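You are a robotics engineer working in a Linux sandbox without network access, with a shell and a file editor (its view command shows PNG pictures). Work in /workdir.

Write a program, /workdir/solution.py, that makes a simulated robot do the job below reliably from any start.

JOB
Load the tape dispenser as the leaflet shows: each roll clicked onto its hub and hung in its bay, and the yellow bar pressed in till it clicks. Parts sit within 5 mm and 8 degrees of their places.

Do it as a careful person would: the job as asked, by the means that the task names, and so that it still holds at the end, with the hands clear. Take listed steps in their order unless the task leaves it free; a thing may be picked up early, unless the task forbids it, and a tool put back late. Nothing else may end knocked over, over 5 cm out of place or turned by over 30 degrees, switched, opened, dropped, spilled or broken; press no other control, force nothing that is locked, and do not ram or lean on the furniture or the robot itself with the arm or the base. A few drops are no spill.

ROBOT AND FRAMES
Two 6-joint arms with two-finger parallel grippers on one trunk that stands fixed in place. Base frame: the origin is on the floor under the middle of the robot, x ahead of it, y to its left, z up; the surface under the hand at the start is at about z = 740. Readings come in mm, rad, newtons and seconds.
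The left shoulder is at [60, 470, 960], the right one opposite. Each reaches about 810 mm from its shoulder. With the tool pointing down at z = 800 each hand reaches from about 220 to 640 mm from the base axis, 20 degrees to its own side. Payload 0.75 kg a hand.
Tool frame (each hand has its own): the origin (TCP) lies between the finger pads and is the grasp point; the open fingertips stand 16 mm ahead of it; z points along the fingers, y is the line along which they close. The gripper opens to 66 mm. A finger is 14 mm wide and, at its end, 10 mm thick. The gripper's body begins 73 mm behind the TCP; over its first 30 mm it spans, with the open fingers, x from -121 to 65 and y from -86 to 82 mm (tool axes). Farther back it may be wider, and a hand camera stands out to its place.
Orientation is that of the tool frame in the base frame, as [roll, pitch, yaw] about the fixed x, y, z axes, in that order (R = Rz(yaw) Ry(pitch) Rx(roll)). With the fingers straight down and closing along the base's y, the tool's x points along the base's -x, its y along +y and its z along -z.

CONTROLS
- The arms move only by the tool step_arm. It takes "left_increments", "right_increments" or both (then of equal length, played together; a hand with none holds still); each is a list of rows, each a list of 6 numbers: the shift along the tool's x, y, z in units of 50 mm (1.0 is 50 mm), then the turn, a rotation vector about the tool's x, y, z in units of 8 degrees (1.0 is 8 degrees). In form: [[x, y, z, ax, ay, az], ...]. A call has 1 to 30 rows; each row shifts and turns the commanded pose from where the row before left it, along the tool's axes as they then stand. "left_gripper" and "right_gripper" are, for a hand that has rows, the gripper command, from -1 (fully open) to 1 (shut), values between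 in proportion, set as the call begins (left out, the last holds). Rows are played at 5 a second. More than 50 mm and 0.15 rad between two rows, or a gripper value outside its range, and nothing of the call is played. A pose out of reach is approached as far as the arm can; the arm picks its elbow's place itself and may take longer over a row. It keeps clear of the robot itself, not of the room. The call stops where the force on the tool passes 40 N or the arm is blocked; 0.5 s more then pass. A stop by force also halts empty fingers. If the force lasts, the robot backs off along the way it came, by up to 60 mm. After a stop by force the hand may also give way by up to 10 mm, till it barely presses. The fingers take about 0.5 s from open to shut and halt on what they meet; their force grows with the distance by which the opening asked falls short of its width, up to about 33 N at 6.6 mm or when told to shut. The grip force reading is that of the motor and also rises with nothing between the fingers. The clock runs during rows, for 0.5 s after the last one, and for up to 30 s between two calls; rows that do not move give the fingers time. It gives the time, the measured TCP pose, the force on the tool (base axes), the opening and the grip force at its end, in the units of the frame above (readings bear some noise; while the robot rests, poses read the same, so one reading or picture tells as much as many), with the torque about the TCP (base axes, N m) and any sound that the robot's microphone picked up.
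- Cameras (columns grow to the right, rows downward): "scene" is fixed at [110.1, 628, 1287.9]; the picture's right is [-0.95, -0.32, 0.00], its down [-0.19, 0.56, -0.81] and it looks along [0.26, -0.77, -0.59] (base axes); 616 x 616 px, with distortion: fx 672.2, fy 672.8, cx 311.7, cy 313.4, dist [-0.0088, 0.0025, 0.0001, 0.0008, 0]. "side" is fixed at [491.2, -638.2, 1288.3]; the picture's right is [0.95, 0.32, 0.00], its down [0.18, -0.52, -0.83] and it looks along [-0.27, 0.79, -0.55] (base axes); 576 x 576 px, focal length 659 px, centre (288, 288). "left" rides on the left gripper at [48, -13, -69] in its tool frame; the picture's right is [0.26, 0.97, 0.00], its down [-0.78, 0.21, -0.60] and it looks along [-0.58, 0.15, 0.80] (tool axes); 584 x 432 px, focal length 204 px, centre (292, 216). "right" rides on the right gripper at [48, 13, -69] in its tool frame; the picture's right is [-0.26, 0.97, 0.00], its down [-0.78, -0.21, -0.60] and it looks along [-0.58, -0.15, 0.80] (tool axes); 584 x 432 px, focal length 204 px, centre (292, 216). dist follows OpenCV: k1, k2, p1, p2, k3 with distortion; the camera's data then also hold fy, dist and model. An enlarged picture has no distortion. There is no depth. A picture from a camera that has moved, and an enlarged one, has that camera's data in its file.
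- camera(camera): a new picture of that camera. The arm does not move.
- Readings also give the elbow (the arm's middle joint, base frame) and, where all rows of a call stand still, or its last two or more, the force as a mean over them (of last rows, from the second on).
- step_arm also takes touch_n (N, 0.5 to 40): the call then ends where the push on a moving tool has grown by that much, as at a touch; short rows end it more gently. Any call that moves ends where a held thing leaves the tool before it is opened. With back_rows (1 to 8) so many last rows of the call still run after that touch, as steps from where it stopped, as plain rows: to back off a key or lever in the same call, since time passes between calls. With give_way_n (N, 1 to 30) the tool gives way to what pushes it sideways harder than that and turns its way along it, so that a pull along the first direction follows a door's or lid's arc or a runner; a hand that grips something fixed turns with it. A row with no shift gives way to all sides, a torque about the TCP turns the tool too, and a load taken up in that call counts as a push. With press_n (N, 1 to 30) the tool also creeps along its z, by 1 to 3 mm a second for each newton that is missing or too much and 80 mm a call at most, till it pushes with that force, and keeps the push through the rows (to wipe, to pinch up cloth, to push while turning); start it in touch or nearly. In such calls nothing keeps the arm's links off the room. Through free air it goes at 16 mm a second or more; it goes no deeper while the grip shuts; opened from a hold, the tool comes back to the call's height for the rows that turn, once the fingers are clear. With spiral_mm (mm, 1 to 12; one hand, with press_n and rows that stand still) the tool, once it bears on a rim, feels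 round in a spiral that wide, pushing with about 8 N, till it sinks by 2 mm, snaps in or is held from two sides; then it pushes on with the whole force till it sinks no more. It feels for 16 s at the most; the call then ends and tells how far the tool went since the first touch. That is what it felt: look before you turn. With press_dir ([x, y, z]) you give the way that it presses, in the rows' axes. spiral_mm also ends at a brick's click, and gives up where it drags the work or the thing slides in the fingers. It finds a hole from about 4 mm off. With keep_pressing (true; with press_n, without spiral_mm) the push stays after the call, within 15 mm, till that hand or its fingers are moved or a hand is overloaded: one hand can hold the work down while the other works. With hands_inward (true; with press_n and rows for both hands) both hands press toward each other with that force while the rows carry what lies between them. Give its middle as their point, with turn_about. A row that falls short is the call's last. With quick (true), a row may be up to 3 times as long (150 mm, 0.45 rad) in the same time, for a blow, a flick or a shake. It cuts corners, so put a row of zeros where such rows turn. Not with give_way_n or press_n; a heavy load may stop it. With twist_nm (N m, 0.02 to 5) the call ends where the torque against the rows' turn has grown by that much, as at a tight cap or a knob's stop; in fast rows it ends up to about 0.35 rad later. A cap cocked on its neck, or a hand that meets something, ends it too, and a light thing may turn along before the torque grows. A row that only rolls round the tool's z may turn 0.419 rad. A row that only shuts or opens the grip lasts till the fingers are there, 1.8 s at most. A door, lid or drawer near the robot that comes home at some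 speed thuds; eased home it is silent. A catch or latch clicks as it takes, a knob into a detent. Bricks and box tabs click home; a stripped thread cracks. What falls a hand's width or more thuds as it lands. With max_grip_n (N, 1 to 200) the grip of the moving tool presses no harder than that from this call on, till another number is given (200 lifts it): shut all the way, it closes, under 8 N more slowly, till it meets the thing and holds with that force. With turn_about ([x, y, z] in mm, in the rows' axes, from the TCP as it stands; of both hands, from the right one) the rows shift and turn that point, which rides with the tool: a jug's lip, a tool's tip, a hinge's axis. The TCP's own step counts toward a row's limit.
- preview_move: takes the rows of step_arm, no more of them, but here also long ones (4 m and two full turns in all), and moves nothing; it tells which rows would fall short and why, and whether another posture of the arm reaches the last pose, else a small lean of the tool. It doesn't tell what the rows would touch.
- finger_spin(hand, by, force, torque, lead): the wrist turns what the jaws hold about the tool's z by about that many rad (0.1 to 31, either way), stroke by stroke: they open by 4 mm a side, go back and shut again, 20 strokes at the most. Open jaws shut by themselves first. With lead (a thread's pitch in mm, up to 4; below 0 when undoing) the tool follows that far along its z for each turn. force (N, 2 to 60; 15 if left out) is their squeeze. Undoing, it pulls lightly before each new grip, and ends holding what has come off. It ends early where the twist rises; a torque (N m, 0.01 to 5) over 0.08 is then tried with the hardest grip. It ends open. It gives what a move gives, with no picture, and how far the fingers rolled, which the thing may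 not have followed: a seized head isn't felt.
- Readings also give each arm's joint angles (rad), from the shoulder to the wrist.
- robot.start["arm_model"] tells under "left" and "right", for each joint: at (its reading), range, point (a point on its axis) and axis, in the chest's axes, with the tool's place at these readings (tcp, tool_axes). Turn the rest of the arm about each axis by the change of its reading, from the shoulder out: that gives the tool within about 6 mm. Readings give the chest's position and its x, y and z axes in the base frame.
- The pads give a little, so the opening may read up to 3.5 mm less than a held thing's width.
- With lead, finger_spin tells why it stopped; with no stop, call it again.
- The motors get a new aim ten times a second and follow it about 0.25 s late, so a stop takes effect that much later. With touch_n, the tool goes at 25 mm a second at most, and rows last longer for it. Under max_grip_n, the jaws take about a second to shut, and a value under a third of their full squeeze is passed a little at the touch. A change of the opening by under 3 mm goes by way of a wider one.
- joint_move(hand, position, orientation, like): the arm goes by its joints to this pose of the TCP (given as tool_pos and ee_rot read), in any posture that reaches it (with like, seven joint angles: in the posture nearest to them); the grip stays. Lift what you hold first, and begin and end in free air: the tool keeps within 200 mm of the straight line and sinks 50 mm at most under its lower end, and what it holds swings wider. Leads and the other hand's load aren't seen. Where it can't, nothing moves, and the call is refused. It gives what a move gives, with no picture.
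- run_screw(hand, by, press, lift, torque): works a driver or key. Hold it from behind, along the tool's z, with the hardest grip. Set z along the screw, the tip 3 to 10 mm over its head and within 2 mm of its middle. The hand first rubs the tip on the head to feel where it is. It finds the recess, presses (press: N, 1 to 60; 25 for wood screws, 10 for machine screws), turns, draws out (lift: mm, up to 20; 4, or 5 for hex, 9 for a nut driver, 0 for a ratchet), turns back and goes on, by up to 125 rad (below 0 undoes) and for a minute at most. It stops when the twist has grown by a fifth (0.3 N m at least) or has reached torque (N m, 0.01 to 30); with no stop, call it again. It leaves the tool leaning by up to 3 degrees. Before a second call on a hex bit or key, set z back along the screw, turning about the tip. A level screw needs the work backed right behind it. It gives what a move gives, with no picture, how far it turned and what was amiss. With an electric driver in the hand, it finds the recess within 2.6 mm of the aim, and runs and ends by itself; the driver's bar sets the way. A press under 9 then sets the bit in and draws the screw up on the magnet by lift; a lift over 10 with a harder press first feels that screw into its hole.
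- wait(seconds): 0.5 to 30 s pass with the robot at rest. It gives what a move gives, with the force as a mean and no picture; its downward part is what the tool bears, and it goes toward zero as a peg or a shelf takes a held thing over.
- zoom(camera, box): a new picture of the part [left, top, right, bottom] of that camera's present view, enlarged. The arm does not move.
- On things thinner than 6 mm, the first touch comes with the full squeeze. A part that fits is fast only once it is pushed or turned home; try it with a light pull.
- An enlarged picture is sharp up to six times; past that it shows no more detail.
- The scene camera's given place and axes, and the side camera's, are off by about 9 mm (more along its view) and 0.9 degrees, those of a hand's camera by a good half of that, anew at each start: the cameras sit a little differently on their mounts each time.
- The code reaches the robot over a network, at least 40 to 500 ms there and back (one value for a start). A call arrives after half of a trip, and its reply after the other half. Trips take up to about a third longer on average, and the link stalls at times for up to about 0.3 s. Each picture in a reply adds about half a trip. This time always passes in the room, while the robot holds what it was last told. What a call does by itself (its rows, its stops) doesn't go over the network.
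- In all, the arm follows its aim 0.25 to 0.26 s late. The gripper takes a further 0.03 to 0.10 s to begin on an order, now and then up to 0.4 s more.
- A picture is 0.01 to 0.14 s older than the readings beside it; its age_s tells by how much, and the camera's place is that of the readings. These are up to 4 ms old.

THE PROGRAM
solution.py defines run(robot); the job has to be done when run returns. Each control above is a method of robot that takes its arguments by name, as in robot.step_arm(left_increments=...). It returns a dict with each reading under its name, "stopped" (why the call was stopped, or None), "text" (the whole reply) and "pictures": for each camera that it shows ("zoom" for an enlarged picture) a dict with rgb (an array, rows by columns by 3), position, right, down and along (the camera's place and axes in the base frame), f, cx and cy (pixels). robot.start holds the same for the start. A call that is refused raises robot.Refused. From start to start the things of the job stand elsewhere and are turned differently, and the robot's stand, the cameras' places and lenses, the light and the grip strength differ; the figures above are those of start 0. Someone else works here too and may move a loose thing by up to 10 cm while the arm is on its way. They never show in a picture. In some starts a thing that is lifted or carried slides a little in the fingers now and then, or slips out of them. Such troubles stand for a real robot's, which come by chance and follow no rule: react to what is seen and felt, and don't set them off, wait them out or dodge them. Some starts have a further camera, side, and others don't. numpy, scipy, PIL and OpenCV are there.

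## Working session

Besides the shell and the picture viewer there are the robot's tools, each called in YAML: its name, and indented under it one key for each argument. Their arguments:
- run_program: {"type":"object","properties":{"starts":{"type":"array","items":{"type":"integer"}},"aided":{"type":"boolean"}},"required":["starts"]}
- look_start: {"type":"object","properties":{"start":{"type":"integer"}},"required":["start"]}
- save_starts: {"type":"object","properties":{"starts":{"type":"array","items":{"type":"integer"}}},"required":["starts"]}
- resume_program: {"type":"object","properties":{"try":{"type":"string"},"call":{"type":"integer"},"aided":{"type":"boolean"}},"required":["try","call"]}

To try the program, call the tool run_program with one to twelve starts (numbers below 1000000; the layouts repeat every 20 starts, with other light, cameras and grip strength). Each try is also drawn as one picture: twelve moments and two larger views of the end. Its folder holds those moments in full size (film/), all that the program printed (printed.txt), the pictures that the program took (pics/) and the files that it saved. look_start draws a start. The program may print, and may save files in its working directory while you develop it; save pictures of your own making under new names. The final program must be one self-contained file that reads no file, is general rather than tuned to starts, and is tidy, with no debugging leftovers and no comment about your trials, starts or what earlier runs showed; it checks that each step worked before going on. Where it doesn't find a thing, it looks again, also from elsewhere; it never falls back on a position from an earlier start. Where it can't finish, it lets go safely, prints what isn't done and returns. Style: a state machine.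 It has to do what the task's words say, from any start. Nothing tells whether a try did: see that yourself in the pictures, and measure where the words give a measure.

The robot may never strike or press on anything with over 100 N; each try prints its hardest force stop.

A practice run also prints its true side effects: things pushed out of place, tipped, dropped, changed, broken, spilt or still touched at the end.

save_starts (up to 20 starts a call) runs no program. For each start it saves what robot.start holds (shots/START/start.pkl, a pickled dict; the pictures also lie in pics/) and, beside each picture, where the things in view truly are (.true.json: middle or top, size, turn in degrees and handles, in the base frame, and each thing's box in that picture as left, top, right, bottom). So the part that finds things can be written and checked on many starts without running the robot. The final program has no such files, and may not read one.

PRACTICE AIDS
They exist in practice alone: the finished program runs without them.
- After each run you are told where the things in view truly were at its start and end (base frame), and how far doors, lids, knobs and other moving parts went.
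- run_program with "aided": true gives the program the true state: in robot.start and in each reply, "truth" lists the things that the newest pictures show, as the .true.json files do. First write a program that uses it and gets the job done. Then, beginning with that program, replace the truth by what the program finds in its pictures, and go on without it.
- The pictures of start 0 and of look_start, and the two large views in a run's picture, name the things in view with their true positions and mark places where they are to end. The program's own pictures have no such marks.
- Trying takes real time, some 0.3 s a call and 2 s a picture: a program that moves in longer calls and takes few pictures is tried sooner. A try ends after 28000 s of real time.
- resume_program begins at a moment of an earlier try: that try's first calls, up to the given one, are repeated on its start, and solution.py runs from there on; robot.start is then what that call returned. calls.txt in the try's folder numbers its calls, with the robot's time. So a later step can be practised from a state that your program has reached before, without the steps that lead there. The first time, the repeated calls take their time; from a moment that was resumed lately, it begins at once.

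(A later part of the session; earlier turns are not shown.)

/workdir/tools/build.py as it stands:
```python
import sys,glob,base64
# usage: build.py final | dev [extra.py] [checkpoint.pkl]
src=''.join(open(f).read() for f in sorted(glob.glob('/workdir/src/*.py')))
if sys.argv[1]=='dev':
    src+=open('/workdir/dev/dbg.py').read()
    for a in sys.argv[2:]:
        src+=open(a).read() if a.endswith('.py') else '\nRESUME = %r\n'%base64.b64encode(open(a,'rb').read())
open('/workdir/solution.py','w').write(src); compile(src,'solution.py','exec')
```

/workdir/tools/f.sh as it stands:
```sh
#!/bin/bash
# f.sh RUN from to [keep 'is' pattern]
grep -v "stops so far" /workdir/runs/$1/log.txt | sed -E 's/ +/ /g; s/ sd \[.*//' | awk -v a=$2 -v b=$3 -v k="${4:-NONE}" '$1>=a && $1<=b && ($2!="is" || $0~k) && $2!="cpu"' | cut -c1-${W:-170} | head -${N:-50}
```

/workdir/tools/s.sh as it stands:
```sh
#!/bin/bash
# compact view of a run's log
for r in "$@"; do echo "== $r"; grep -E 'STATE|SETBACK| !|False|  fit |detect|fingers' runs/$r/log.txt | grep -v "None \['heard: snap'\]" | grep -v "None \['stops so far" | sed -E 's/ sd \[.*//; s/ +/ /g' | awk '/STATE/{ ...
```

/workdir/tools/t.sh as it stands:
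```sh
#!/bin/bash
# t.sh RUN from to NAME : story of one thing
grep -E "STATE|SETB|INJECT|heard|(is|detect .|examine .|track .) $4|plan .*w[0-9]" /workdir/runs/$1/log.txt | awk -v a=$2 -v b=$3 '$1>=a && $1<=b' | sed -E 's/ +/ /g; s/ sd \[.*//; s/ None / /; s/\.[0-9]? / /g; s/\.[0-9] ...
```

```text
truly, at the start (base frame, mm): tape dispenser middle [354.0, 61.0, 785.0], turned -89.0 degrees; narrow hub middle [465.0, 200.0, 793.0], turned -90.0 degrees; wide hub middle [465.0, -80.0, 799.0], turned -90.0 degrees; double-sided tape roll middle [343.0, 220.0, 752.0], turned -6.0 degrees; kraft tape roll middle [327.0, -95.0, 758.0], turned -32.0 degrees; tape rest bar middle [485.0, 74.0, 753.0], turned -97.0 degrees; kraft snack box lid lip middle [295.0, -272.0, 744.0], turned to 12.0 degrees (shut 90.0, open 0.0); kraft snack box right lid corner flap middle [386.0, -272.0, 743.0], turned to -0.0 degrees (shut 90.0, open 0.0); kraft snack box right lid tongue middle [387.0, -308.0, 744.0], turned to -0.0 degrees (shut 36.0, open 0.0); kraft snack box left lid corner flap middle [204.0, -272.0, 743.0], turned to -0.0 degrees (shut 90.0, open 0.0); strawberry drink middle [312.0, 329.0, 782.0], turned -20.0 degrees; kraft snack box left lid tongue middle [203.0, -308.0, 744.0], turned to -0.0 degrees (shut 36.0, open 0.0); kraft snack box lid middle [295.0, -345.0, 740.0], turned to -0.0 degrees (shut 90.0, open 0.0); kraft snack box right lid skirt middle [384.0, -346.0, 743.0], turned to 12.0 degrees (shut 90.0, open 0.0); mango drink middle [382.0, 329.0, 782.0], turned -20.0 degrees; kraft snack box left lid skirt middle [206.0, -346.0, 743.0], turned to 12.0 degrees (shut 90.0, open 0.0)
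truly, at the end (base frame, mm): tape dispenser middle [354.0, 61.0, 785.0], turned -89.0 degrees; narrow hub middle [370.0, 97.0, 812.0], turned -179.0 degrees; wide hub middle [371.0, 30.0, 812.0], turned 1.0 degrees; double-sided tape roll middle [370.0, 96.0, 812.0], turned -179.0 degrees; kraft tape roll middle [371.0, 32.0, 812.0], turned 1.0 degrees; tape rest bar middle [290.0, 61.0, 807.0], turned -89.0 degrees; mango drink middle [312.0, 397.0, 782.0], turned -90.0 degrees; strawberry drink middle [382.0, 397.0, 782.0], turned -55.0 degrees; strawberry drink middle [312.0, 465.0, 782.0], turned -90.0 degrees; mango drink middle [382.0, 465.0, 782.0], turned -55.0 degrees; strawberry drink middle [312.0, 329.0, 782.0], turned -20.0 degrees; mango drink middle [382.0, 329.0, 782.0], turned -20.0 degrees; mango drink middle [452.0, 397.0, 782.0], turned 15.0 degrees; strawberry drink middle [452.0, 465.0, 782.0], turned 15.0 degrees; kraft snack box right lid skirt middle [384.0, -346.0, 743.0], turned to 12.0 degrees (shut 90.0, open 0.0); kraft snack box right back corner flap middle [379.0, -440.0, 740.0], turned to 0.0 degrees (shut 90.0, open 0.0)
truly, parts that move: kraft snack box lid lip turns from 90 (shut) to 0 (open) degrees: 12 at the start, 12 to 12 on the way, 12 at the end; kraft snack box right lid corner flap turns from 90 (shut) to 0 (open) degrees: -0 at the start, -0 to -0 on the way, -0 at the end; kraft snack box right lid tongue turns from 36 (shut) to 0 (open) degrees: -0 at the start, -0 to -0 on the way, -0 at the end; kraft snack box left lid corner flap turns from 90 (shut) to 0 (open) degrees: -0 at the start, -0 to -0 on the way, -0 at the end; kraft snack box left lid tongue turns from 36 (shut) to 0 (open) degrees: -0 at the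 start, -0 to -0 on the way, -0 at the end; kraft snack box lid turns from 90 (shut) to 0 (open) degrees: -0 at the start, -0 to -0 on the way, -0 at the end; kraft snack box right lid skirt turns from 90 (shut) to 0 (open) degrees: 12 at the start, 12 to 12 on the way, 12 at the end; kraft snack box left lid skirt turns from 90 (shut) to 0 (open) degrees: 12 at the start, 12 to 12 on the way, 12 at the end
Setback: the white reel slipped from the left hand.
The dispenser is loaded.

start 77: the program ran to its end; ended at 674 s after 378 calls; force stops 0; side effects: none; picture: runs/041_start77/film.png
truly, at the start (base frame, mm): tape dispenser middle [424.0, 110.0, 785.0], turned -90.0 degrees; narrow hub middle [515.0, 250.0, 793.0], turned -90.0 degrees; wide hub middle [515.0, -30.0, 799.0], turned -90.0 degrees; double-sided tape roll middle [382.0, 269.0, 752.0], turned 37.0 degrees; kraft tape roll middle [382.0, -51.0, 758.0], turned -144.0 degrees; tape rest bar middle [544.0, 120.0, 753.0], turned -83.0 degrees; strawberry drink middle [362.0, 379.0, 782.0], turned -20.0 degrees; mango drink middle [432.0, 379.0, 782.0], turned -20.0 degrees; kraft snack box lid lip middle [345.0, -222.0, 744.0], turned to 12.0 degrees (shut 90.0, open 0.0); kraft snack box left lid corner flap middle [254.0, -222.0, 743.0], turned to -0.0 degrees (shut 90.0, open 0.0); kraft snack box left lid tongue middle [253.0, -258.0, 744.0], turned to -0.0 degrees (shut 36.0, open 0.0); kraft snack box right lid corner flap middle [436.0, -222.0, 743.0], turned to -0.0 degrees (shut 90.0, open 0.0); mango drink middle [362.0, 447.0, 782.0], turned -90.0 degrees; kraft snack box lid middle [345.0, -295.0, 740.0], turned to -0.0 degrees (shut 90.0, open 0.0); kraft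 snack box right lid tongue middle [437.0, -258.0, 744.0], turned to -0.0 degrees (shut 36.0, open 0.0); strawberry drink middle [432.0, 447.0, 782.0], turned -55.0 degrees
truly, at the end (base frame, mm): tape dispenser middle [394.0, 114.0, 785.0], turned -90.0 degrees; narrow hub middle [411.0, 152.0, 812.0], turned -179.0 degrees; wide hub middle [413.0, 82.0, 812.0], turned 0.0 degrees; double-sided tape roll middle [411.0, 151.0, 812.0], turned 1.0 degrees; kraft tape roll middle [413.0, 84.0, 812.0], turned 0.0 degrees; tape rest bar middle [330.0, 113.0, 807.0], turned -90.0 degrees; strawberry drink middle [362.0, 379.0, 782.0], turned -20.0 degrees; mango drink middle [362.0, 447.0, 782.0], turned -90.0 degrees; mango drink middle [432.0, 379.0, 782.0], turned -20.0 degrees; strawberry drink middle [432.0, 447.0, 782.0], turned -55.0 degrees; strawberry drink middle [362.0, 515.0, 782.0], turned -90.0 degrees; mango drink middle [432.0, 515.0, 782.0], turned -55.0 degrees; kraft snack box back wall middle [345.0, -386.0, 740.0], turned to -0.0 degrees (shut 90.0, open 0.0); kraft snack box middle [345.0, -475.0, 740.0], turned 0.0 degrees; kraft snack box left back corner flap middle [261.0, -390.0, 740.0], turned to 0.0 degrees (shut 90.0, open 0.0); kraft snack box left back tongue middle [229.0, -436.0, 750.0], turned to -0.0 degrees (shut 65.0, open 0.0)
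truly, parts that move: kraft snack box lid lip turns from 90 (shut) to 0 (open) degrees: 12 at the start, 12 to 12 on the way, 12 at the end; kraft snack box left lid corner flap turns from 90 (shut) to 0 (open) degrees: -0 at the start, -0 to -0 on the way, -0 at the end; kraft snack box left lid tongue turns from 36 (shut) to 0 (open) degrees: -0 at the start, -0 to -0 on the way, -0 at the end; kraft snack box right lid corner flap turns from 90 (shut) to 0 (open) degrees: -0 at the start, -0 to -0 on the way, -0 at the end; kraft snack box lid turns from 90 (shut) to 0 (open) degrees: -0 at the start, -0 to -0 on the way, -0 at the end; kraft snack box right lid tongue turns from 36 (shut) to 0 (open) degrees: -0 at the start, -0 to -0 on the way, -0 at the end; kraft snack box left lid skirt turns from 90 (shut) to 0 (open) degrees: 12 at the start, 12 to 12 on the way, 12 at the end; kraft snack box back wall turns from 90 (shut) to 0 (open) degrees: -0 at the start, -0 to -0 on the way, -0 at the end
Setback: the dispenser is not where it was.
The dispenser is loaded.

start 78: the program ran to its end; ended at 708 s after 386 calls; force stops 0; side effects: none; picture: runs/041_start78/film.png
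truly, at the start (base frame, mm): tape dispenser middle [404.0, 62.0, 785.0], turned 86.0 degrees; narrow hub middle [515.0, 200.0, 793.0], turned -90.0 degrees; wide hub middle [515.0, -80.0, 799.0], turned -90.0 degrees; double-sided tape roll middle [405.0, 215.0, 752.0], turned -92.0 degrees; kraft tape roll middle [371.0, -94.0, 758.0], turned 104.0 degrees; tape rest bar middle [541.0, 84.0, 753.0], turned -89.0 degrees; kraft snack box lid lip middle [345.0, -272.0, 744.0], turned to 12.0 degrees (shut 90.0, open 0.0); kraft snack box right lid corner flap middle [436.0, -272.0, 743.0], turned to -0.0 degrees (shut 90.0, open 0.0); kraft snack box right lid tongue middle [437.0, -308.0, 744.0], turned to -0.0 degrees (shut 36.0, open 0.0); kraft snack box left lid corner flap middle [254.0, -272.0, 743.0], turned to -0.0 degrees (shut 90.0, open 0.0); kraft snack box lid middle [345.0, -345.0, 740.0], turned to -0.0 degrees (shut 90.0, open 0.0); kraft snack box left lid tongue middle [253.0, -308.0, 744.0], turned to -0.0 degrees (shut 36.0, open 0.0); kraft snack box right lid skirt middle [434.0, -346.0, 743.0], turned to 12.0 degrees (shut 90.0, open 0.0); kraft snack box left lid skirt middle [256.0, -346.0, 743.0], turned to 12.0 degrees (shut 90.0, open 0.0); kraft snack box back wall middle [345.0, -436.0, 740.0], turned to -0.0 degrees (shut 90.0, open 0.0); kraft snack box right back corner flap middle [429.0, -440.0, 740.0], turned to 0.0 degrees (shut 90.0, open 0.0)
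truly, at the end (base frame, mm): tape dispenser middle [404.0, 62.0, 785.0], turned 86.0 degrees; narrow hub middle [383.0, 27.0, 812.0], turned -3.0 degrees; wide hub middle [388.0, 94.0, 812.0], turned 176.0 degrees; double-sided tape roll middle [383.0, 28.0, 812.0], turned -3.0 degrees; kraft tape roll middle [388.0, 93.0, 812.0], turned -4.0 degrees; tape rest bar middle [468.0, 57.0, 807.0], turned -94.0 degrees; mango drink middle [362.0, 397.0, 782.0], turned -90.0 degrees; strawberry drink middle [362.0, 329.0, 782.0], turned -20.0 degrees; strawberry drink middle [362.0, 465.0, 782.0], turned -90.0 degrees; strawberry drink middle [432.0, 397.0, 782.0], turned -55.0 degrees; mango drink middle [432.0, 329.0, 782.0], turned -20.0 degrees; mango drink middle [432.0, 465.0, 782.0], turned -55.0 degrees; kraft snack box back wall middle [345.0, -436.0, 740.0], turned to -0.0 degrees (shut 90.0, open 0.0); kraft snack box lid middle [345.0, -345.0, 740.0], turned to -0.0 degrees (shut 90.0, open 0.0); mango drink middle [502.0, 397.0, 782.0], turned 15.0 degrees; kraft snack box left lid skirt middle [256.0, -346.0, 743.0], turned to 12.0 degrees (shut 90.0, open 0.0)
truly, parts that move: kraft snack box lid lip turns from 90 (shut) to 0 (open) degrees: 12 at the start, 12 to 12 on the way, 12 at the end; kraft snack box right lid corner flap turns from 90 (shut) to 0 (open) degrees: -0 at the start, -0 to -0 on the way, -0 at the end; kraft snack box right lid tongue turns from 36 (shut) to 0 (open) degrees: -0 at the start, -0 to -0 on the way, -0 at the end; kraft snack box left lid corner flap turns from 90 (shut) to 0 (open) degrees: -0 at the start, -0 to -0 on the way, -0 at the end; kraft snack box lid turns from 90 (shut) to 0 (open) degrees: -0 at the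 start, -0 to -0 on the way, -0 at the end; kraft snack box left lid tongue turns from 36 (shut) to 0 (open) degrees: -0 at the start, -0 to -0 on the way, -0 at the end; kraft snack box right lid skirt turns from 90 (shut) to 0 (open) degrees: 12 at the start, 12 to 12 on the way, 12 at the end; kraft snack box left lid skirt turns from 90 (shut) to 0 (open) degrees: 12 at the start, 12 to 12 on the way, 12 at the end
Setback: the white reel slipped from the left hand.
Setback: the white reel slipped from the left hand.
The dispenser is loaded.

start 79: the program ran to its end; ended at 724 s after 364 calls; force stops 0; side effects: none; picture: runs/041_start79/film.png
truly, at the start (base frame, mm): tape dispenser middle [372.0, -34.0, 785.0], turned -84.0 degrees; narrow hub middle [465.0, 100.0, 793.0], turned -90.0 degrees; wide hub middle [465.0, -180.0, 799.0], turned -90.0 degrees; double-sided tape roll middle [328.0, 131.0, 752.0], turned -87.0 degrees; kraft tape roll middle [354.0, -195.0, 758.0], turned -91.0 degrees; tape rest bar middle [499.0, -49.0, 753.0], turned -89.0 degrees; mango drink middle [382.0, 229.0, 782.0], turned -20.0 degrees; strawberry drink middle [312.0, 229.0, 782.0], turned -20.0 degrees; leaflet middle [632.0, -59.0, 873.0], turned -90.0 degrees; strawberry drink middle [382.0, 297.0, 782.0], turned -55.0 degrees; mango drink middle [312.0, 297.0, 782.0], turned -90.0 degrees; mango drink middle [452.0, 297.0, 782.0], turned 15.0 degrees; kraft snack box right lid corner flap middle [386.0, -372.0, 743.0], turned to -0.0 degrees (shut 90.0, open 0.0); kraft snack box lid lip middle [295.0, -372.0, 744.0], turned to 12.0 degrees (shut 90.0, open 0.0); kraft snack box right lid tongue middle [388.0, -408.0, 744.0],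 turned to -0.0 degrees (shut 36.0, open 0.0); kraft snack box left lid corner flap middle [204.0, -372.0, 743.0], turned to -0.0 degrees (shut 90.0, open 0.0)
truly, at the end (base frame, mm): tape dispenser middle [372.0, -34.0, 785.0], turned -84.0 degrees; narrow hub middle [387.0, 4.0, 812.0], turned -174.0 degrees; wide hub middle [394.0, -63.0, 812.0], turned 7.0 degrees; double-sided tape roll middle [387.0, 3.0, 812.0], turned -174.0 degrees; kraft tape roll middle [394.0, -62.0, 812.0], turned 7.0 degrees; tape rest bar middle [308.0, -41.0, 807.0], turned 96.0 degrees; strawberry drink middle [312.0, 365.0, 782.0], turned -90.0 degrees; mango drink middle [382.0, 365.0, 782.0], turned -55.0 degrees; mango drink middle [312.0, 297.0, 782.0], turned -90.0 degrees; strawberry drink middle [382.0, 297.0, 782.0], turned -55.0 degrees; strawberry drink middle [452.0, 365.0, 782.0], turned 15.0 degrees; kraft snack box right lid tongue middle [388.0, -408.0, 744.0], turned to -0.0 degrees (shut 36.0, open 0.0); kraft drinks carrier middle [355.0, 500.0, 765.0], turned -90.0 degrees; kraft snack box lid lip middle [295.0, -372.0, 744.0], turned to 12.0 degrees (shut 90.0, open 0.0); mango drink middle [452.0, 297.0, 782.0], turned 15.0 degrees; kraft snack box right lid corner flap middle [386.0, -372.0, 743.0], turned to -0.0 degrees (shut 90.0, open 0.0)
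truly, parts that move: kraft snack box right lid corner flap turns from 90 (shut) to 0 (open) degrees: -0 at the start, -0 to -0 on the way, -0 at the end; kraft snack box lid lip turns from 90 (shut) to 0 (open) degrees: 12 at the start, 12 to 12 on the way, 12 at the end; kraft snack box right lid tongue turns from 36 (shut) to 0 (open) degrees: -0 at the start, -0 to -0 on the way, -0 at the end; kraft snack box left lid corner flap turns from 90 (shut) to 0 (open) degrees: -0 at the start, -0 to -0 on the way, -0 at the end; kraft snack box right lid skirt turns from 90 (shut) to 0 (open) degrees: 12 at the start, 12 to 12 on the way, 12 at the end; kraft snack box lid turns from 90 (shut) to 0 (open) degrees: -0 at the start, -0 to -0 on the way, -0 at the end; kraft snack box left lid tongue turns from 36 (shut) to 0 (open) degrees: -0 at the start, -0 to -0 on the way, -0 at the end; kraft snack box left lid skirt turns from 90 (shut) to 0 (open) degrees: 12 at the start, 12 to 12 on the way, 12 at the end
Setback: the kraft reel slipped from the right hand.
The dispenser is loaded.

start 80: the program ran to its end; ended at 682 s after 329 calls; force stops 0; side effects: none; picture: runs/041_start80/film.png
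truly, at the start (base frame, mm): tape dispenser middle [373.0, 8.0, 785.0], turned -85.0 degrees; narrow hub middle [465.0, 150.0, 793.0], turned -90.0 degrees; wide hub middle [465.0, -130.0, 799.0], turned -90.0 degrees; double-sided tape roll middle [328.0, 180.0, 752.0], turned -80.0 degrees; kraft tape roll middle [331.0, -156.0, 758.0], turned -79.0 degrees; tape rest bar middle [500.0, 13.0, 753.0], turned -89.0 degrees; kraft snack box right lid corner flap middle [386.0, -322.0, 743.0], turned to -0.0 degrees (shut 90.0, open 0.0); kraft snack box lid lip middle [295.0, -322.0, 744.0], turned to 12.0 degrees (shut 90.0, open 0.0); kraft snack box right lid tongue middle [387.0, -358.0, 744.0], turned to -0.0 degrees (shut 36.0, open 0.0); kraft snack box right lid skirt middle [385.0, -395.0, 743.0], turned to 12.0 degrees (shut 90.0, open 0.0); kraft snack box left lid corner flap middle [204.0, -322.0, 743.0], turned to -0.0 degrees (shut 90.0, open 0.0); kraft snack box lid middle [295.0, -395.0, 740.0], turned to -0.0 degrees (shut 90.0, open 0.0); strawberry drink middle [312.0, 279.0, 782.0], turned -20.0 degrees; kraft snack box left lid tongue middle [203.0, -358.0, 744.0], turned to -0.0 degrees (shut 36.0, open 0.0); mango drink middle [382.0, 279.0, 782.0], turned -20.0 degrees; kraft snack box left lid skirt middle [206.0, -395.0, 743.0], turned to 12.0 degrees (shut 90.0, open 0.0)
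truly, at the end (base frame, mm): tape dispenser middle [373.0, 8.0, 785.0], turned -85.0 degrees; narrow hub middle [388.0, 47.0, 812.0], turned -175.0 degrees; wide hub middle [394.0, -21.0, 812.0], turned 5.0 degrees; double-sided tape roll middle [388.0, 46.0, 812.0], turned -175.0 degrees; kraft tape roll middle [394.0, -19.0, 812.0], turned 5.0 degrees; tape rest bar middle [309.0, 2.0, 807.0], turned -85.0 degrees; strawberry drink middle [312.0, 415.0, 782.0], turned -90.0 degrees; mango drink middle [382.0, 415.0, 782.0], turned -55.0 degrees; mango drink middle [312.0, 347.0, 782.0], turned -90.0 degrees; strawberry drink middle [382.0, 347.0, 782.0], turned -55.0 degrees; strawberry drink middle [452.0, 415.0, 782.0], turned 15.0 degrees; strawberry drink middle [312.0, 279.0, 782.0], turned -20.0 degrees; mango drink middle [452.0, 347.0, 782.0], turned 15.0 degrees; mango drink middle [382.0, 279.0, 782.0], turned -20.0 degrees; kraft snack box right lid skirt middle [385.0, -395.0, 743.0], turned to 12.0 degrees (shut 90.0, open 0.0); kraft snack box right lid tongue middle [387.0, -358.0, 744.0], turned to -0.0 degrees (shut 36.0, open 0.0)
truly, parts that move: kraft snack box right lid corner flap turns from 90 (shut) to 0 (open) degrees: -0 at the start, -0 to -0 on the way, -0 at the end; kraft snack box lid lip turns from 90 (shut) to 0 (open) degrees: 12 at the start, 12 to 12 on the way, 12 at the end; kraft snack box right lid tongue turns from 36 (shut) to 0 (open) degrees: -0 at the start, -0 to -0 on the way, -0 at the end; kraft snack box right lid skirt turns from 90 (shut) to 0 (open) degrees: 12 at the start, 12 to 12 on the way, 12 at the end; kraft snack box left lid corner flap turns from 90 (shut) to 0 (open) degrees: -0 at the start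, -0 to -0 on the way, -0 at the end; kraft snack box lid turns from 90 (shut) to 0 (open) degrees: -0 at the start, -0 to -0 on the way, -0 at the end; kraft snack box left lid tongue turns from 36 (shut) to 0 (open) degrees: -0 at the start, -0 to -0 on the way, -0 at the end; kraft snack box left lid skirt turns from 90 (shut) to 0 (open) degrees: 12 at the start, 12 to 12 on the way, 12 at the end
The dispenser is loaded.

start 81: the program ran to its end; ended at 635 s after 353 calls; force stops 0; side effects: none; picture: runs/041_start81/film.png
truly, at the start (base frame, mm): tape dispenser middle [484.0, 166.0, 785.0], turned -95.0 degrees; narrow hub middle [565.0, 300.0, 793.0], turned -90.0 degrees; wide hub middle [565.0, 20.0, 799.0], turned -90.0 degrees; double-sided tape roll middle [430.0, 311.0, 752.0], turned -92.0 degrees; kraft tape roll middle [437.0, 15.0, 758.0], turned -86.0 degrees; tape rest bar middle [602.0, 160.0, 753.0], turned -90.0 degrees; kraft snack box left lid corner flap middle [304.0, -172.0, 743.0], turned to -0.0 degrees (shut 90.0, open 0.0); kraft snack box left lid tongue middle [303.0, -208.0, 744.0], turned to -0.0 degrees (shut 36.0, open 0.0); kraft snack box lid lip middle [395.0, -172.0, 744.0], turned to 12.0 degrees (shut 90.0, open 0.0); kraft snack box left lid skirt middle [306.0, -245.0, 743.0], turned to 12.0 degrees (shut 90.0, open 0.0); kraft snack box lid middle [395.0, -245.0, 740.0], turned to -0.0 degrees (shut 90.0, open 0.0); kraft snack box right lid corner flap middle [486.0, -172.0, 743.0], turned to -0.0 degrees (shut 90.0, open 0.0); strawberry drink middle [412.0, 429.0, 782.0], turned -20.0 degrees; kraft snack box right lid tongue middle [487.0, -208.0, 744.0], turned to -0.0 degrees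 (shut 36.0, open 0.0); kraft snack box right lid skirt middle [485.0, -245.0, 743.0], turned to 12.0 degrees (shut 90.0, open 0.0); mango drink middle [482.0, 429.0, 782.0], turned -20.0 degrees
truly, at the end (base frame, mm): tape dispenser middle [484.0, 166.0, 785.0], turned -95.0 degrees; narrow hub middle [505.0, 203.0, 812.0], turned -5.0 degrees; wide hub middle [500.0, 134.0, 812.0], turned -5.0 degrees; double-sided tape roll middle [505.0, 201.0, 812.0], turned -5.0 degrees; kraft tape roll middle [500.0, 135.0, 812.0], turned -5.0 degrees; tape rest bar middle [420.0, 172.0, 807.0], turned 85.0 degrees; strawberry drink middle [412.0, 429.0, 782.0], turned -20.0 degrees; mango drink middle [412.0, 497.0, 782.0], turned -90.0 degrees; kraft snack box left back tongue middle [280.0, -386.0, 750.0], turned to -0.0 degrees (shut 65.0, open 0.0); kraft snack box left wall middle [297.0, -425.0, 747.0], turned to 12.0 degrees (shut 90.0, open 0.0); mango drink middle [482.0, 429.0, 782.0], turned -20.0 degrees; kraft snack box left front tongue middle [280.0, -464.0, 750.0], turned to -0.0 degrees (shut 65.0, open 0.0); kraft snack box middle [395.0, -425.0, 740.0], turned 0.0 degrees; kraft snack box left back corner flap middle [311.0, -340.0, 740.0], turned to 0.0 degrees (shut 90.0, open 0.0); strawberry drink middle [482.0, 497.0, 782.0], turned -55.0 degrees; kraft snack box back wall middle [395.0, -336.0, 740.0], turned to -0.0 degrees (shut 90.0, open 0.0)
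truly, parts that move: kraft snack box left lid corner flap turns from 90 (shut) to 0 (open) degrees: -0 at the start, -0 to -0 on the way, -0 at the end; kraft snack box left lid tongue turns from 36 (shut) to 0 (open) degrees: -0 at the start, -0 to -0 on the way, -0 at the end; kraft snack box lid lip turns from 90 (shut) to 0 (open) degrees: 12 at the start, 12 to 12 on the way, 12 at the end; kraft snack box left lid skirt turns from 90 (shut) to 0 (open) degrees: 12 at the start, 12 to 12 on the way, 12 at the end; kraft snack box lid turns from 90 (shut) to 0 (open) degrees: -0 at the start, -0 to -0 on the way, -0 at the end; kraft snack box right lid corner flap turns from 90 (shut) to 0 (open) degrees: -0 at the start, -0 to -0 on the way, -0 at the end; kraft snack box right lid tongue turns from 36 (shut) to 0 (open) degrees: -0 at the start, -0 to -0 on the way, -0 at the end; kraft snack box right lid skirt turns from 90 (shut) to 0 (open) degrees: 12 at the start, 12 to 12 on the way, 12 at the end
The dispenser is loaded.
```

```bash
cd /workdir; N=24 tools/s.sh 041_start72 041_start76 041_start78 041_start79 041_start77 041_start74 041_start70 | grep -v fingers | cut -c1-170
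```

```text
== 041_start72
0:begin 
0:survey 
6 fit e0.80 c0.71 sh0.72
6 detect r dispenser True [324.4 68.3 785. ] [-0. 0. -2.8]
7 fit e0.74 c0.93 sh1.00
7 detect r narrow hub True [472.6 192.8 793. ] [-0. 0. -0.1]
8 fit e0.82 c0.69 sh0.89
8 detect r white roll True [365.7 226.5 752. ] [ 0. 0. -0.]
9 fit e0.78 c0.93 sh1.00
9 detect r wide hub True [468.8 -87.5 799. ] [0. 0. 0.]
10 fit e0.84 c0.40 sh1.00
10 detect r kraft roll True [ 347.9 -117.9 758. ] [-0.1 -0. -0. ]
11 fit e0.86 c0.39 sh1.00
11 detect r bar True [424.7 58.1 753. ] [-0. 0. 95.8]
11:survey 22:pick 38:set_bar 61:pick 78:set_roll 98:press_roll 116:pick 132:hand_over 153:hang_reel 188:pick 
203 SETBACK pick the kraft roll slipped from the right hand
203:recover 206:survey 
215 fit e0.83 c0.44 sh0.94
216 fit e0.83 c0.44 sh0.94
217 fit e0.83 c0.45 sh0.94
217 detect l kraft roll True [318.3 -83.4 758. ] [-0. 0. -0.5]
218:examine 

== 041_start76
0:begin 
0:survey 
6 fit e0.82 c0.75 sh0.84
6 detect r dispenser True [349.5 61.5 785. ] [ -0. -0. -87.6]
7 fit e0.72 c0.94 sh1.00
7 detect r narrow hub True [456.8 203. 793. ] [-0. 0. -0.1]
7 detect r white roll False 
8 fit e0.77 c0.94 sh1.00
8 detect r wide hub True [464.6 -77. 799. ] [0. 0. 0.]
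9 fit e0.85 c0.41 sh1.00
9 detect r kraft roll True [327.1 -96.2 758. ] [-0. 0. 0.]
10 fit e0.82 c0.39 sh1.00
10 detect r bar True [479.3 76.4 753. ] [-0. 0. 84.3]
10:survey 
18 fit e0.81 c0.67 sh1.00
18 detect l white roll True [338.1 219.9 752. ] [0. 0. 0.]
21:pick 37:set_bar 59:pick 75:set_roll 96:press_roll 114:pick 
128 SETBACK pick the white reel slipped from the left hand
128:recover 131:survey 
136 fit e0.74 c0.72 sh0.78
136 fit e0.49 c0.79 sh0.80
137 fit e0.74 c0.70 sh0.78

== 041_start78
0:begin 
0:survey 
6 fit e0.70 c0.78 sh1.00
6 detect r dispenser True [404.1 61. 785. ] [-0. 0. 88.2]
7 fit e0.62 c0.92 sh0.67
7 detect r narrow hub True [509.9 202.2 793. ] [-0.1 -0. -0.1]
8 fit e0.70 c0.78 sh0.98
8 detect r white roll True [400.1 213.1 752. ] [ 0. 0. -0.1]
9 fit e0.68 c0.92 sh1.00
9 detect r wide hub True [519.8 -77.1 799. ] [ 0. -0. 0.1]
10 fit e0.76 c0.23 sh1.00
10 detect r kraft roll True [377. -96.5 758. ] [-0.1 0. -0. ]
11 fit e0.81 c0.37 sh1.00
11 detect r bar True [538.9 87. 753. ] [-0.1 0. 92.9]
11:survey 21:pick 38:set_bar 59:pick 76:set_roll 96:press_roll 114:pick 
128 SETBACK pick the white reel slipped from the left hand
128:recover 131:survey 
136 fit e0.80 c0.86 sh0.57
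136 fit e0.50 c0.98 sh0.71
137 fit e0.80 c0.85 sh0.57
137 fit e0.51 c0.97 sh0.72
138 fit e0.80 c0.84 sh0.58

== 041_start79
0:begin 
0:survey 
6 fit e0.80 c0.72 sh1.00
6 detect r dispenser True [367.6 -32.3 785. ] [ 0. 0. -84.2]
7 fit e0.75 c0.89 sh0.97
7 detect r narrow hub True [462.4 101.2 793. ] [-0. 0.1 -0.1]
8 fit e0.80 c0.60 sh0.77
8 detect r white roll True [325.5 132.3 752. ] [ 0. 0. -0.]
9 fit e0.80 c0.87 sh0.82
9 detect r wide hub True [ 460.8 -178.8 799. ] [-0. 0. 0.1]
10 fit e0.83 c0.39 sh1.00
10 detect r kraft roll True [ 349.8 -193.2 758. ] [-0.1 0. -0. ]
11 fit e0.83 c0.40 sh1.00
11 detect r bar True [495.1 -48.1 753. ] [-0.1 -0. 90.8]
11:survey 22:pick 40:set_bar 63:pick 81:set_roll 100:press_roll 116:pick 132:hand_over 151:hang_reel 187:pick 203:set_roll 225:press_roll 242:pick 
254 SETBACK pick the kraft reel slipped from the right hand
254:recover 259:survey 
267 fit e0.73 c0.52 sh1.00
267 fit e0.48 c0.81 sh1.00
268 fit e0.72 c0.51 sh1.00
268 fit e0.48 c0.78 sh1.00
269 fit e0.72 c0.50 sh1.00

== 041_start77
0:begin 
0:survey 
6 fit e0.77 c0.83 sh1.00
6 detect r dispenser True [422.9 111.2 785. ] [ 0. -0. -89.3]
7 fit e0.71 c0.92 sh1.00
7 detect r narrow hub True [512.1 251.8 793. ] [-0. 0. -0.]
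8 fit e0.80 c0.78 sh1.00
8 detect r white roll True [378.5 268.7 752. ] [0. 0. 0.]
9 fit e0.76 c0.94 sh1.00
9 detect r wide hub True [515.6 -28.1 799. ] [-0. 0. 0.]
10 fit e0.81 c0.47 sh1.00
10 detect r kraft roll True [382.6 -50.9 758. ] [-0. -0. 0.]
11 fit e0.84 c0.39 sh1.00
11 detect r bar True [541.9 121.5 753. ] [-0.1 0. 97.3]
11:survey 22:pick 39:set_bar 
43 fit e0.35 c0.52 sh0.74
43 fit e0.42 c0.50 sh0.75
43 track l dispenser False e0.42 c0.50 sh0.75 [ -2.4 -7.7 -20.3 2.2 2.5 0.7]
43 SETBACK set_bar the dispenser is not where it was
43:recover 45:survey 56:set_bar 84:pick 100:set_roll 119:press_roll 137:pick 153:hand_over 173:hand_over 201:hang_reel 237:pick 258:set_roll 280:press_roll 296:pick 312:h

== 041_start74
0:begin 
0:survey 
6 fit e0.74 c0.75 sh1.00
6 detect r dispenser True [433.5 -3.6 785. ] [ -0. -0. -86.6]
7 fit e0.70 c0.92 sh0.88
7 detect r narrow hub True [525.4 138.4 793. ] [-0. 0. -0.1]
8 fit e0.84 c0.69 sh1.00
8 detect r white roll True [395.1 151.3 752. ] [ 0. 0. -0.1]
9 fit e0.75 c0.90 sh0.85
9 detect r wide hub True [ 521.3 -141.9 799. ] [-0. 0. 0.1]
10 fit e0.78 c0.33 sh1.00
10 detect r kraft roll True [ 394.8 -230.2 758. ] [-0.1 -0. 0.1]
11 fit e0.85 c0.40 sh1.00
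11 detect r bar True [558.1 -18. 753. ] [-0.1 -0. 89.4]
11:survey 22:pick 40:set_bar 68:pick 
76 fit e0.04 c0.01 sh0.77
76 track l white roll False e0.85 c0.64 sh0.38 [55.3 26.4 0.8 -0.2 -0.4 -0.2]
76 SETBACK pick the white roll is not where it was
76:recover 81:survey 90:examine 
94 fit e0.86 c0.56 sh0.99
95:pick 114:set_roll 134:press_roll 152:pick 169:hand_over 188:hang_reel 223:pick 239:set_roll 261:press_roll 277:pick 293:hand_over 315:hang_reel 352:finish 352:survey 3

== 041_start70
0:begin 
0:survey 
6 fit e0.81 c0.76 sh1.00
6 detect r dispenser True [413.3 115.7 785. ] [ 0. -0. -86.2]
7 fit e0.72 c0.91 sh1.00
7 detect r narrow hub True [494.6 261.2 793. ] [-0. 0. 0.]
8 fit e0.84 c0.74 sh0.97
8 detect r white roll True [363.2 274.9 752. ] [ 0. 0. -0.]
9 fit e0.77 c0.90 sh1.00
9 detect r wide hub True [513.4 -18.7 799. ] [-0. 0. 0.]
10 fit e0.84 c0.46 sh1.00
10 detect r kraft roll True [381.8 -48.4 758. ] [ 0. -0.1 -0.1]
11 fit e0.84 c0.44 sh0.78
11 detect r bar True [537.8 113. 753. ] [-0. 0. 85.8]
11:survey 22:pick 39:set_bar 62:pick 78:set_roll 98:press_roll 114:pick 130:hand_over 149:hand_over 172:hang_reel 207:pick 
217 fit e0.23 c0.11 sh0.80
217 SETBACK pick the kraft roll has been moved
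217:recover 222:survey 232:examine 
238 fit e0.84 c0.40 sh1.00
239:pick 255:set_roll 278:press_roll 297:pick 313:hand_over 333:hang_reel 368:finish 368:survey 377:finish 
```

View /workdir/runs/041_start78/film.png

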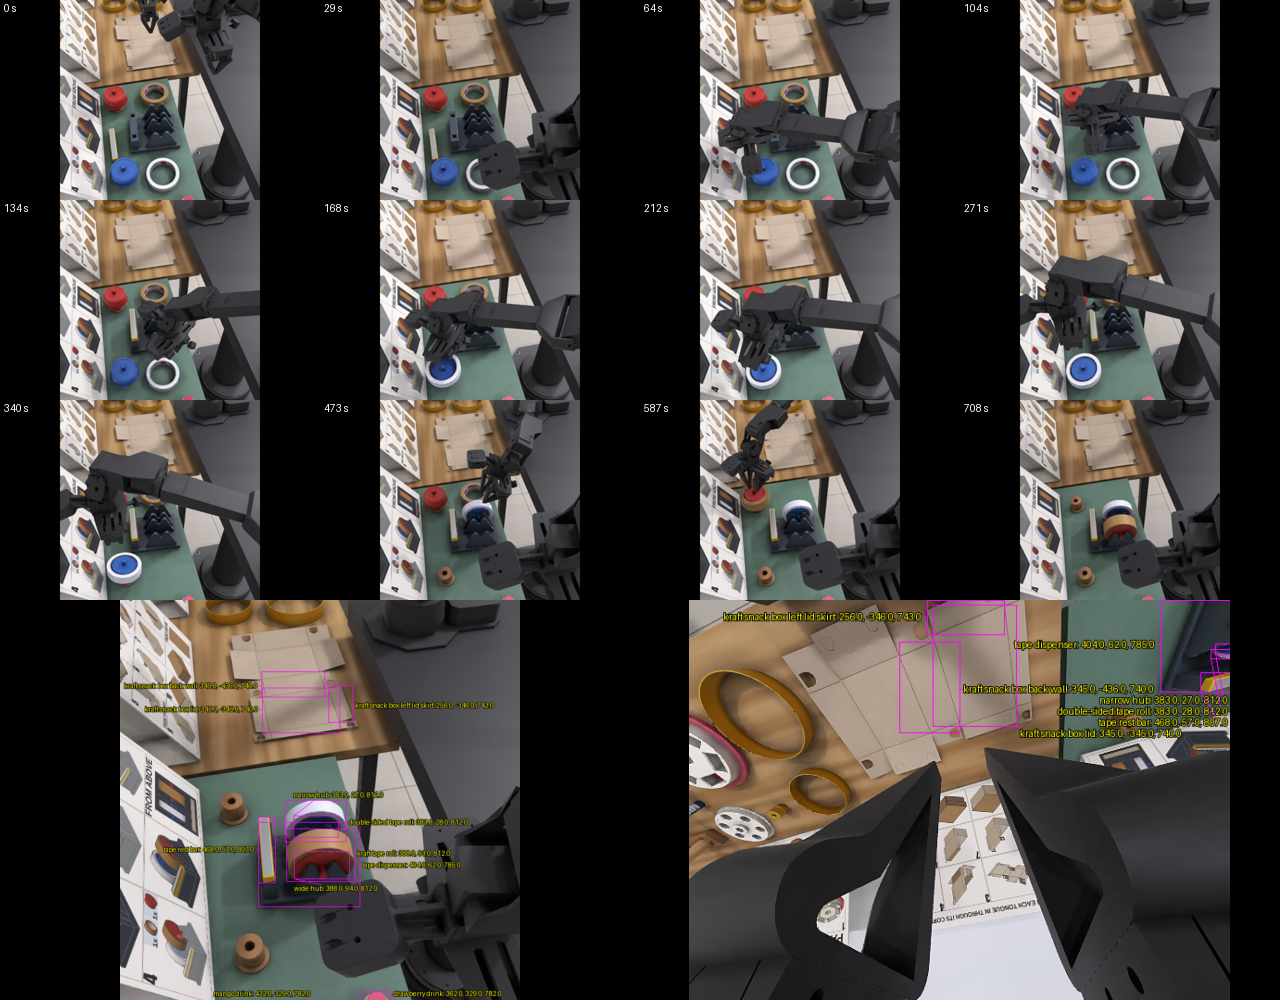

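```bash
cd /workdir; N=40 W=150 tools/f.sh 041_start78 114 131 'white reel'; echo; N=24 tools/t.sh 041_start78 128 230 'white reel'; echo;  N=30 W=150 tools/f.sh 041_start79 242 259 'kraft reel'; N=8 tools/t.sh 041_start79 254 300 'kraft reel'
```

```text
114 track l narrow hub True e0.75 c0.83 sh0.69 [-0.6 0.9 0.8 0.6 0.8 0. ]
114 track l white roll True e0.86 c0.53 sh0.87 [ 0. -0.2 -1.6 -0.1 -0.1 0. ]
114 is white reel None [516.6 200.9 793. ] [-0. 0.1 -0.2] truth None
114 STATE pick
114 plan 0.94 0 [0.0, -0.6]
114 plan 0.93 3 [0.0, -0.38]
114 plan 0.84 0 [0.0, -1.96]
114 plan 0.84 3 [0.0, -1.84]
114 plan 0.94 lw12 0 [0.0, -0.53, 0.0, 0.0, 0.0]
115 grip l 30.0 -> 30.6
117 travel l 2 calls [-0.57, 0.74, 1.01, 0.09, 1.43, -0.02] miss [ 0.4 1. -1.7 1.9 2.7 -4.8] tool [519.7 199.8 893. ]
118 track l white reel True e0.77 c0.55 sh0.93 [ 0.4 -0.3 0.9 -0.1 -0.3 0. ]
119 step l [ -0.1 -0.2 -14.5] miss [ 0.1 -0. 0.1 0.1 0.2 -0.1] F [ 1.4 -1.3 1.9] 30.6
120 step l [ -0.2 -0.2 -14.6] miss [-0.4 0.4 0.7 0. 0. 0. ] F [ 0.5 -1.2 2.3] 30.6
121 step l [ 0.3 -0.6 -15.3] miss [-0.3 0.1 -1.4 -0. 0.1 0.1] F [ 1.8 -1.1 2.4] 30.6
122 track l white reel True e0.75 c0.53 sh0.78 [-0.4 -0.1 0.4 -0.1 -0.2 0.1]
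123 step l [ -0.2 -0. -12.3] miss [ 0.3 -0.1 0.9 -0.1 -0. -0. ] F [ 0.8 -0.6 2.2] 30.6
124 step l [ -0.4 0.1 -13.1] miss [ 0.3 0. 0. -0.1 0. -0. ] F [ 1.8 -0.8 1.5] 30.6
125 grip l 0 -> 10.6
126 step l [ 0. 0. 17.5] miss [-0.3 -0.1 -2.8 0.1 0.1 0. ] F [ 2.4 -1.9 -4.5] 10.6
127 step l [ 0.3 0.1 20.3] miss [-0.8 0.2 -1.6 0.2 0.3 -0. ] F [ 0.8 -0.9 -4.6] 10.6
128 step l [ 0.8 -0.2 19.1] miss [ 1.1 -0.9 3.9 -0.3 -0.6 -0. ] F [ 2. -1.8 -2.5] 0.0
128 SETBACK pick the white reel slipped from the left hand
128 is white reel left [517.1 199.8 848.7] [-0.4 -0.3 -0.1] truth None
128 STATE recover
129 grip l 13.0 -> 13.0
130 grip r 65.7 -> 65.7
131 step l [ 0. 0. 13.2] miss [ 0.4 -0. 1.2 -0. -0.1 -0. ] F [ 0.4 -0.2 -2.5] 13.0
131 STATE survey

128 SETBACK pick the white reel slipped from the left hand
128 is white reel left [517 199 848] [-0 -0 -0] truth None
128:recover 131:survey 138 detect l white reel True [513 201 793 ] [ 0 0 -35]
141 is white reel [514 201 793 ] [ 0 0 -35] truth None
141:examine 145 examine l white reel True [517 200 793 ] [ -0 0 -35]
145 is white reel [517 200 793 ] [ -0 0 -35] truth None
145:pick 145 plan 0.94 lw12 0 [0, 0.08, 0, 0, 0]
149 track l white reel True e0.76 c0.54 sh0.93 [-0 -0 1 0 0 -0]
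153 track l white reel True e0.75 c0.52 sh0.77 [-0 -0 0 0 0 0 ]
158 SETBACK pick the white reel slipped from the left hand
158 is white reel left [517 199 828] [ -0 -0 -35] truth None
158:recover 162:survey 169 detect l white reel True [513 195 795] [17 -4 -0]
172 is white reel [513 195 797] [17 -4 -0] truth None
172:examine 176 examine l white reel True [515 192 800] [17 -5 -0]
176 is white reel [515 192 800] [17 -5 -0] truth None
176:pick 176 plan 0.93 lw12 3 [0.06, 2.38, 0, 0, 0]
180 track l white reel True e0.78 c0.52 sh0.98 [-0 -1 0 -0 -0 -0 ]
184 track l white reel True e0.76 c0.48 sh0.79 [-0 -0 -0 0 0 -0 ]
191 is white reel left [515 191 871] [17 -5 -0] truth None
192 track l white reel True e0.79 c0.63 sh0.59 [-1 0 -1 0 0 -0 ]
192:hand_over 197 track l white reel True e0.75 c0.59 sh0.59 [ 0 -0 -0 0 -0 -0 ]
201 track r white reel True e0.83 c0.71 sh0.87 [ 3 -2 -0 -1 -1 0]
205 track r white reel True e0.76 c0.71 sh0.88 [ 0 0 -0 0 -0 1]
212 is white reel right [420 -62 863] [-25 33 55 ] truth None

242 track r wide hub True e0.77 c0.79 sh0.92 [ 0.5 -0.5 -0.1 -0.2 -0.2 -0. ]
242 track r kraft roll True e0.86 c0.33 sh0.76 [-0.3 -0.2 -0.4 0. 0.2 -0. ]
242 is kraft reel None [ 459.8 -181.4 799.1] [-0. 0.1 0.1] truth None
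242 STATE pick
242 plan 0.46 0 [0.0, 3.71]
242 plan 0.30 3 [0.0, 2.95]
242 plan 0.98 0 [0.0, 0.0]
242 plan 0.95 3 [0.0, 0.0]
242 plan 0.56 rw12 0 [0.0, 0.62, 0.0, 0.0, 0.0]
243 grip r 30.0 -> 30.7
245 travel r 2 calls [0.63, 0.56, 1.27, -0.01, 1.29, 0.01] miss [ 0.7 -4.9 3.2 0.4 -2.8 -2.8] tool [ 462.3 -179.2 906.6]
246 track r kraft reel True e0.79 c0.55 sh0.95 [-0.2 -0.1 0.6 -0. 0.2 -0. ]
247 step r [ 0.1 -0.1 -15.1] miss [ 1. 0.6 0.7 0.1 -0.1 -0.1] F [ 0.1 -0.1 2.2] 30.7
248 step r [ -0.8 -0.8 -15.8] miss [ 0.2 0.4 0.4 0.1 -0.2 -0.1] F [0.1 0.4 2.3] 30.7
249 step r [ -0.1 -0.6 -15.5] miss [-0.8 -0.1 0.3 0.1 -0.1 -0. ] F [0.5 0.2 2. ] 30.7
250 track r kraft reel True e0.78 c0.57 sh0.81 [-0.4 0.2 0.3 0. 0.1 -0. ]
251 step r [ 0.3 0.1 -13.1] miss [ 0.1 0.1 -0.2 0. -0.1 -0. ] F [1.2 1.1 3.1] 30.7
252 step r [ 0.2 0.1 -13. ] miss [-0.6 0.7 -0.9 0.1 0.2 -0.1] F [-0.8 -0.4 2.4] 30.7
253 grip r 0 -> 10.6
254 step r [ 0. 0. 17.5] miss [ 0.5 0.5 -0.2 0.1 -0.1 -0. ] F [-1.4 0.3 -3. ] 0.0
254 SETBACK pick the kraft reel slipped from the right hand
254 is kraft reel right [ 459.5 -180.8 814.8] [0.1 0.3 0. ] truth None
254 STATE recover
255 grip r 13.0 -> 12.8
256 grip l 23.3 -> 23.7
257 step r [ 0. 0. 17.3] miss [-0.5 -0.9 0.5 -0.2 0. 0. ] F [ 0.4 0.1 -3.8] 12.8
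258 step r [ 0.5 0.9 16.8] miss [ 0. -0.2 -0.3 -0.1 -0. 0. ] F [ 0.5 -1. -3.9] 12.8
259 step r [-0. 0.2 17.7] miss [ 0.7 0.3 -0.2 -0.1 0.1 0. ] F [-0.8 -0.3 -2.9] 12.8
259 STATE survey
254 SETBACK pick the kraft reel slipped from the right hand
254 is kraft reel right [ 459 -180 814] [0 0 0 ] truth None
254:recover 259:survey 269 detect l kraft reel True [ 458 -180 799 ] [0 0 1]
270 is kraft reel [ 458 -180 799 ] [0 0 1] truth None
270:examine 276 examine r kraft reel True [ 459 -180 799 ] [-0 0 1]
276 is kraft reel [ 459 -180 799 ] [-0 0 1] truth None
276:pick 276 plan 0.58 rw12 0 [-0, 0.6, 0, 0, 0]
280 track r kraft reel True e0.79 c0.60 sh0.95 [-0 -0 0 -0 0 -0 ]
```

```bash
cd /workdir; python tools/build.py final; cp solution.py final_v6.py; wc solution.py; python -m pyflakes solution.py 2>&1 | head; grep -n -E "open\(|pickle|truth|print\(" solution.py; grep -n "#" solution.py | grep -v -- "-----"
```

```text
  2118  13611 108438 solution.py
python3.13: No module named pyflakes
1622:                print('Setback: %s.' % trouble)
1950:        print('The dispenser is loaded.')
1959:                    print('Setback: %s.' % trouble)
1962:        print('Not done: %s.' % '; '.join(left or ['the last check']))
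101:# Colours as (log red/green, log blue/green, log brightness) relative to the mat: mean and spread.
111:# The dispenser: its post with the sockets for the bar's pegs, and its walls with the seats for the axles.
115:# A hub on its stand: the height of its axle's end over the table, and of its flange's faces over that end.
117:# Radii of a roll's bore, of its cardboard core and of an axle; SOLID is the inner radius of a tube with no bore.
119:# The middle of a fingertip in the tool frame.
452:    # How many points of the outline are used, and how many pixels each round of refinement reaches.
962:# The gripper's body as balls (x, y, z, radius) in the tool frame: rail, housing, camera and wrist.
1577:# Points to look at in turn, measured from the dispenser.
```

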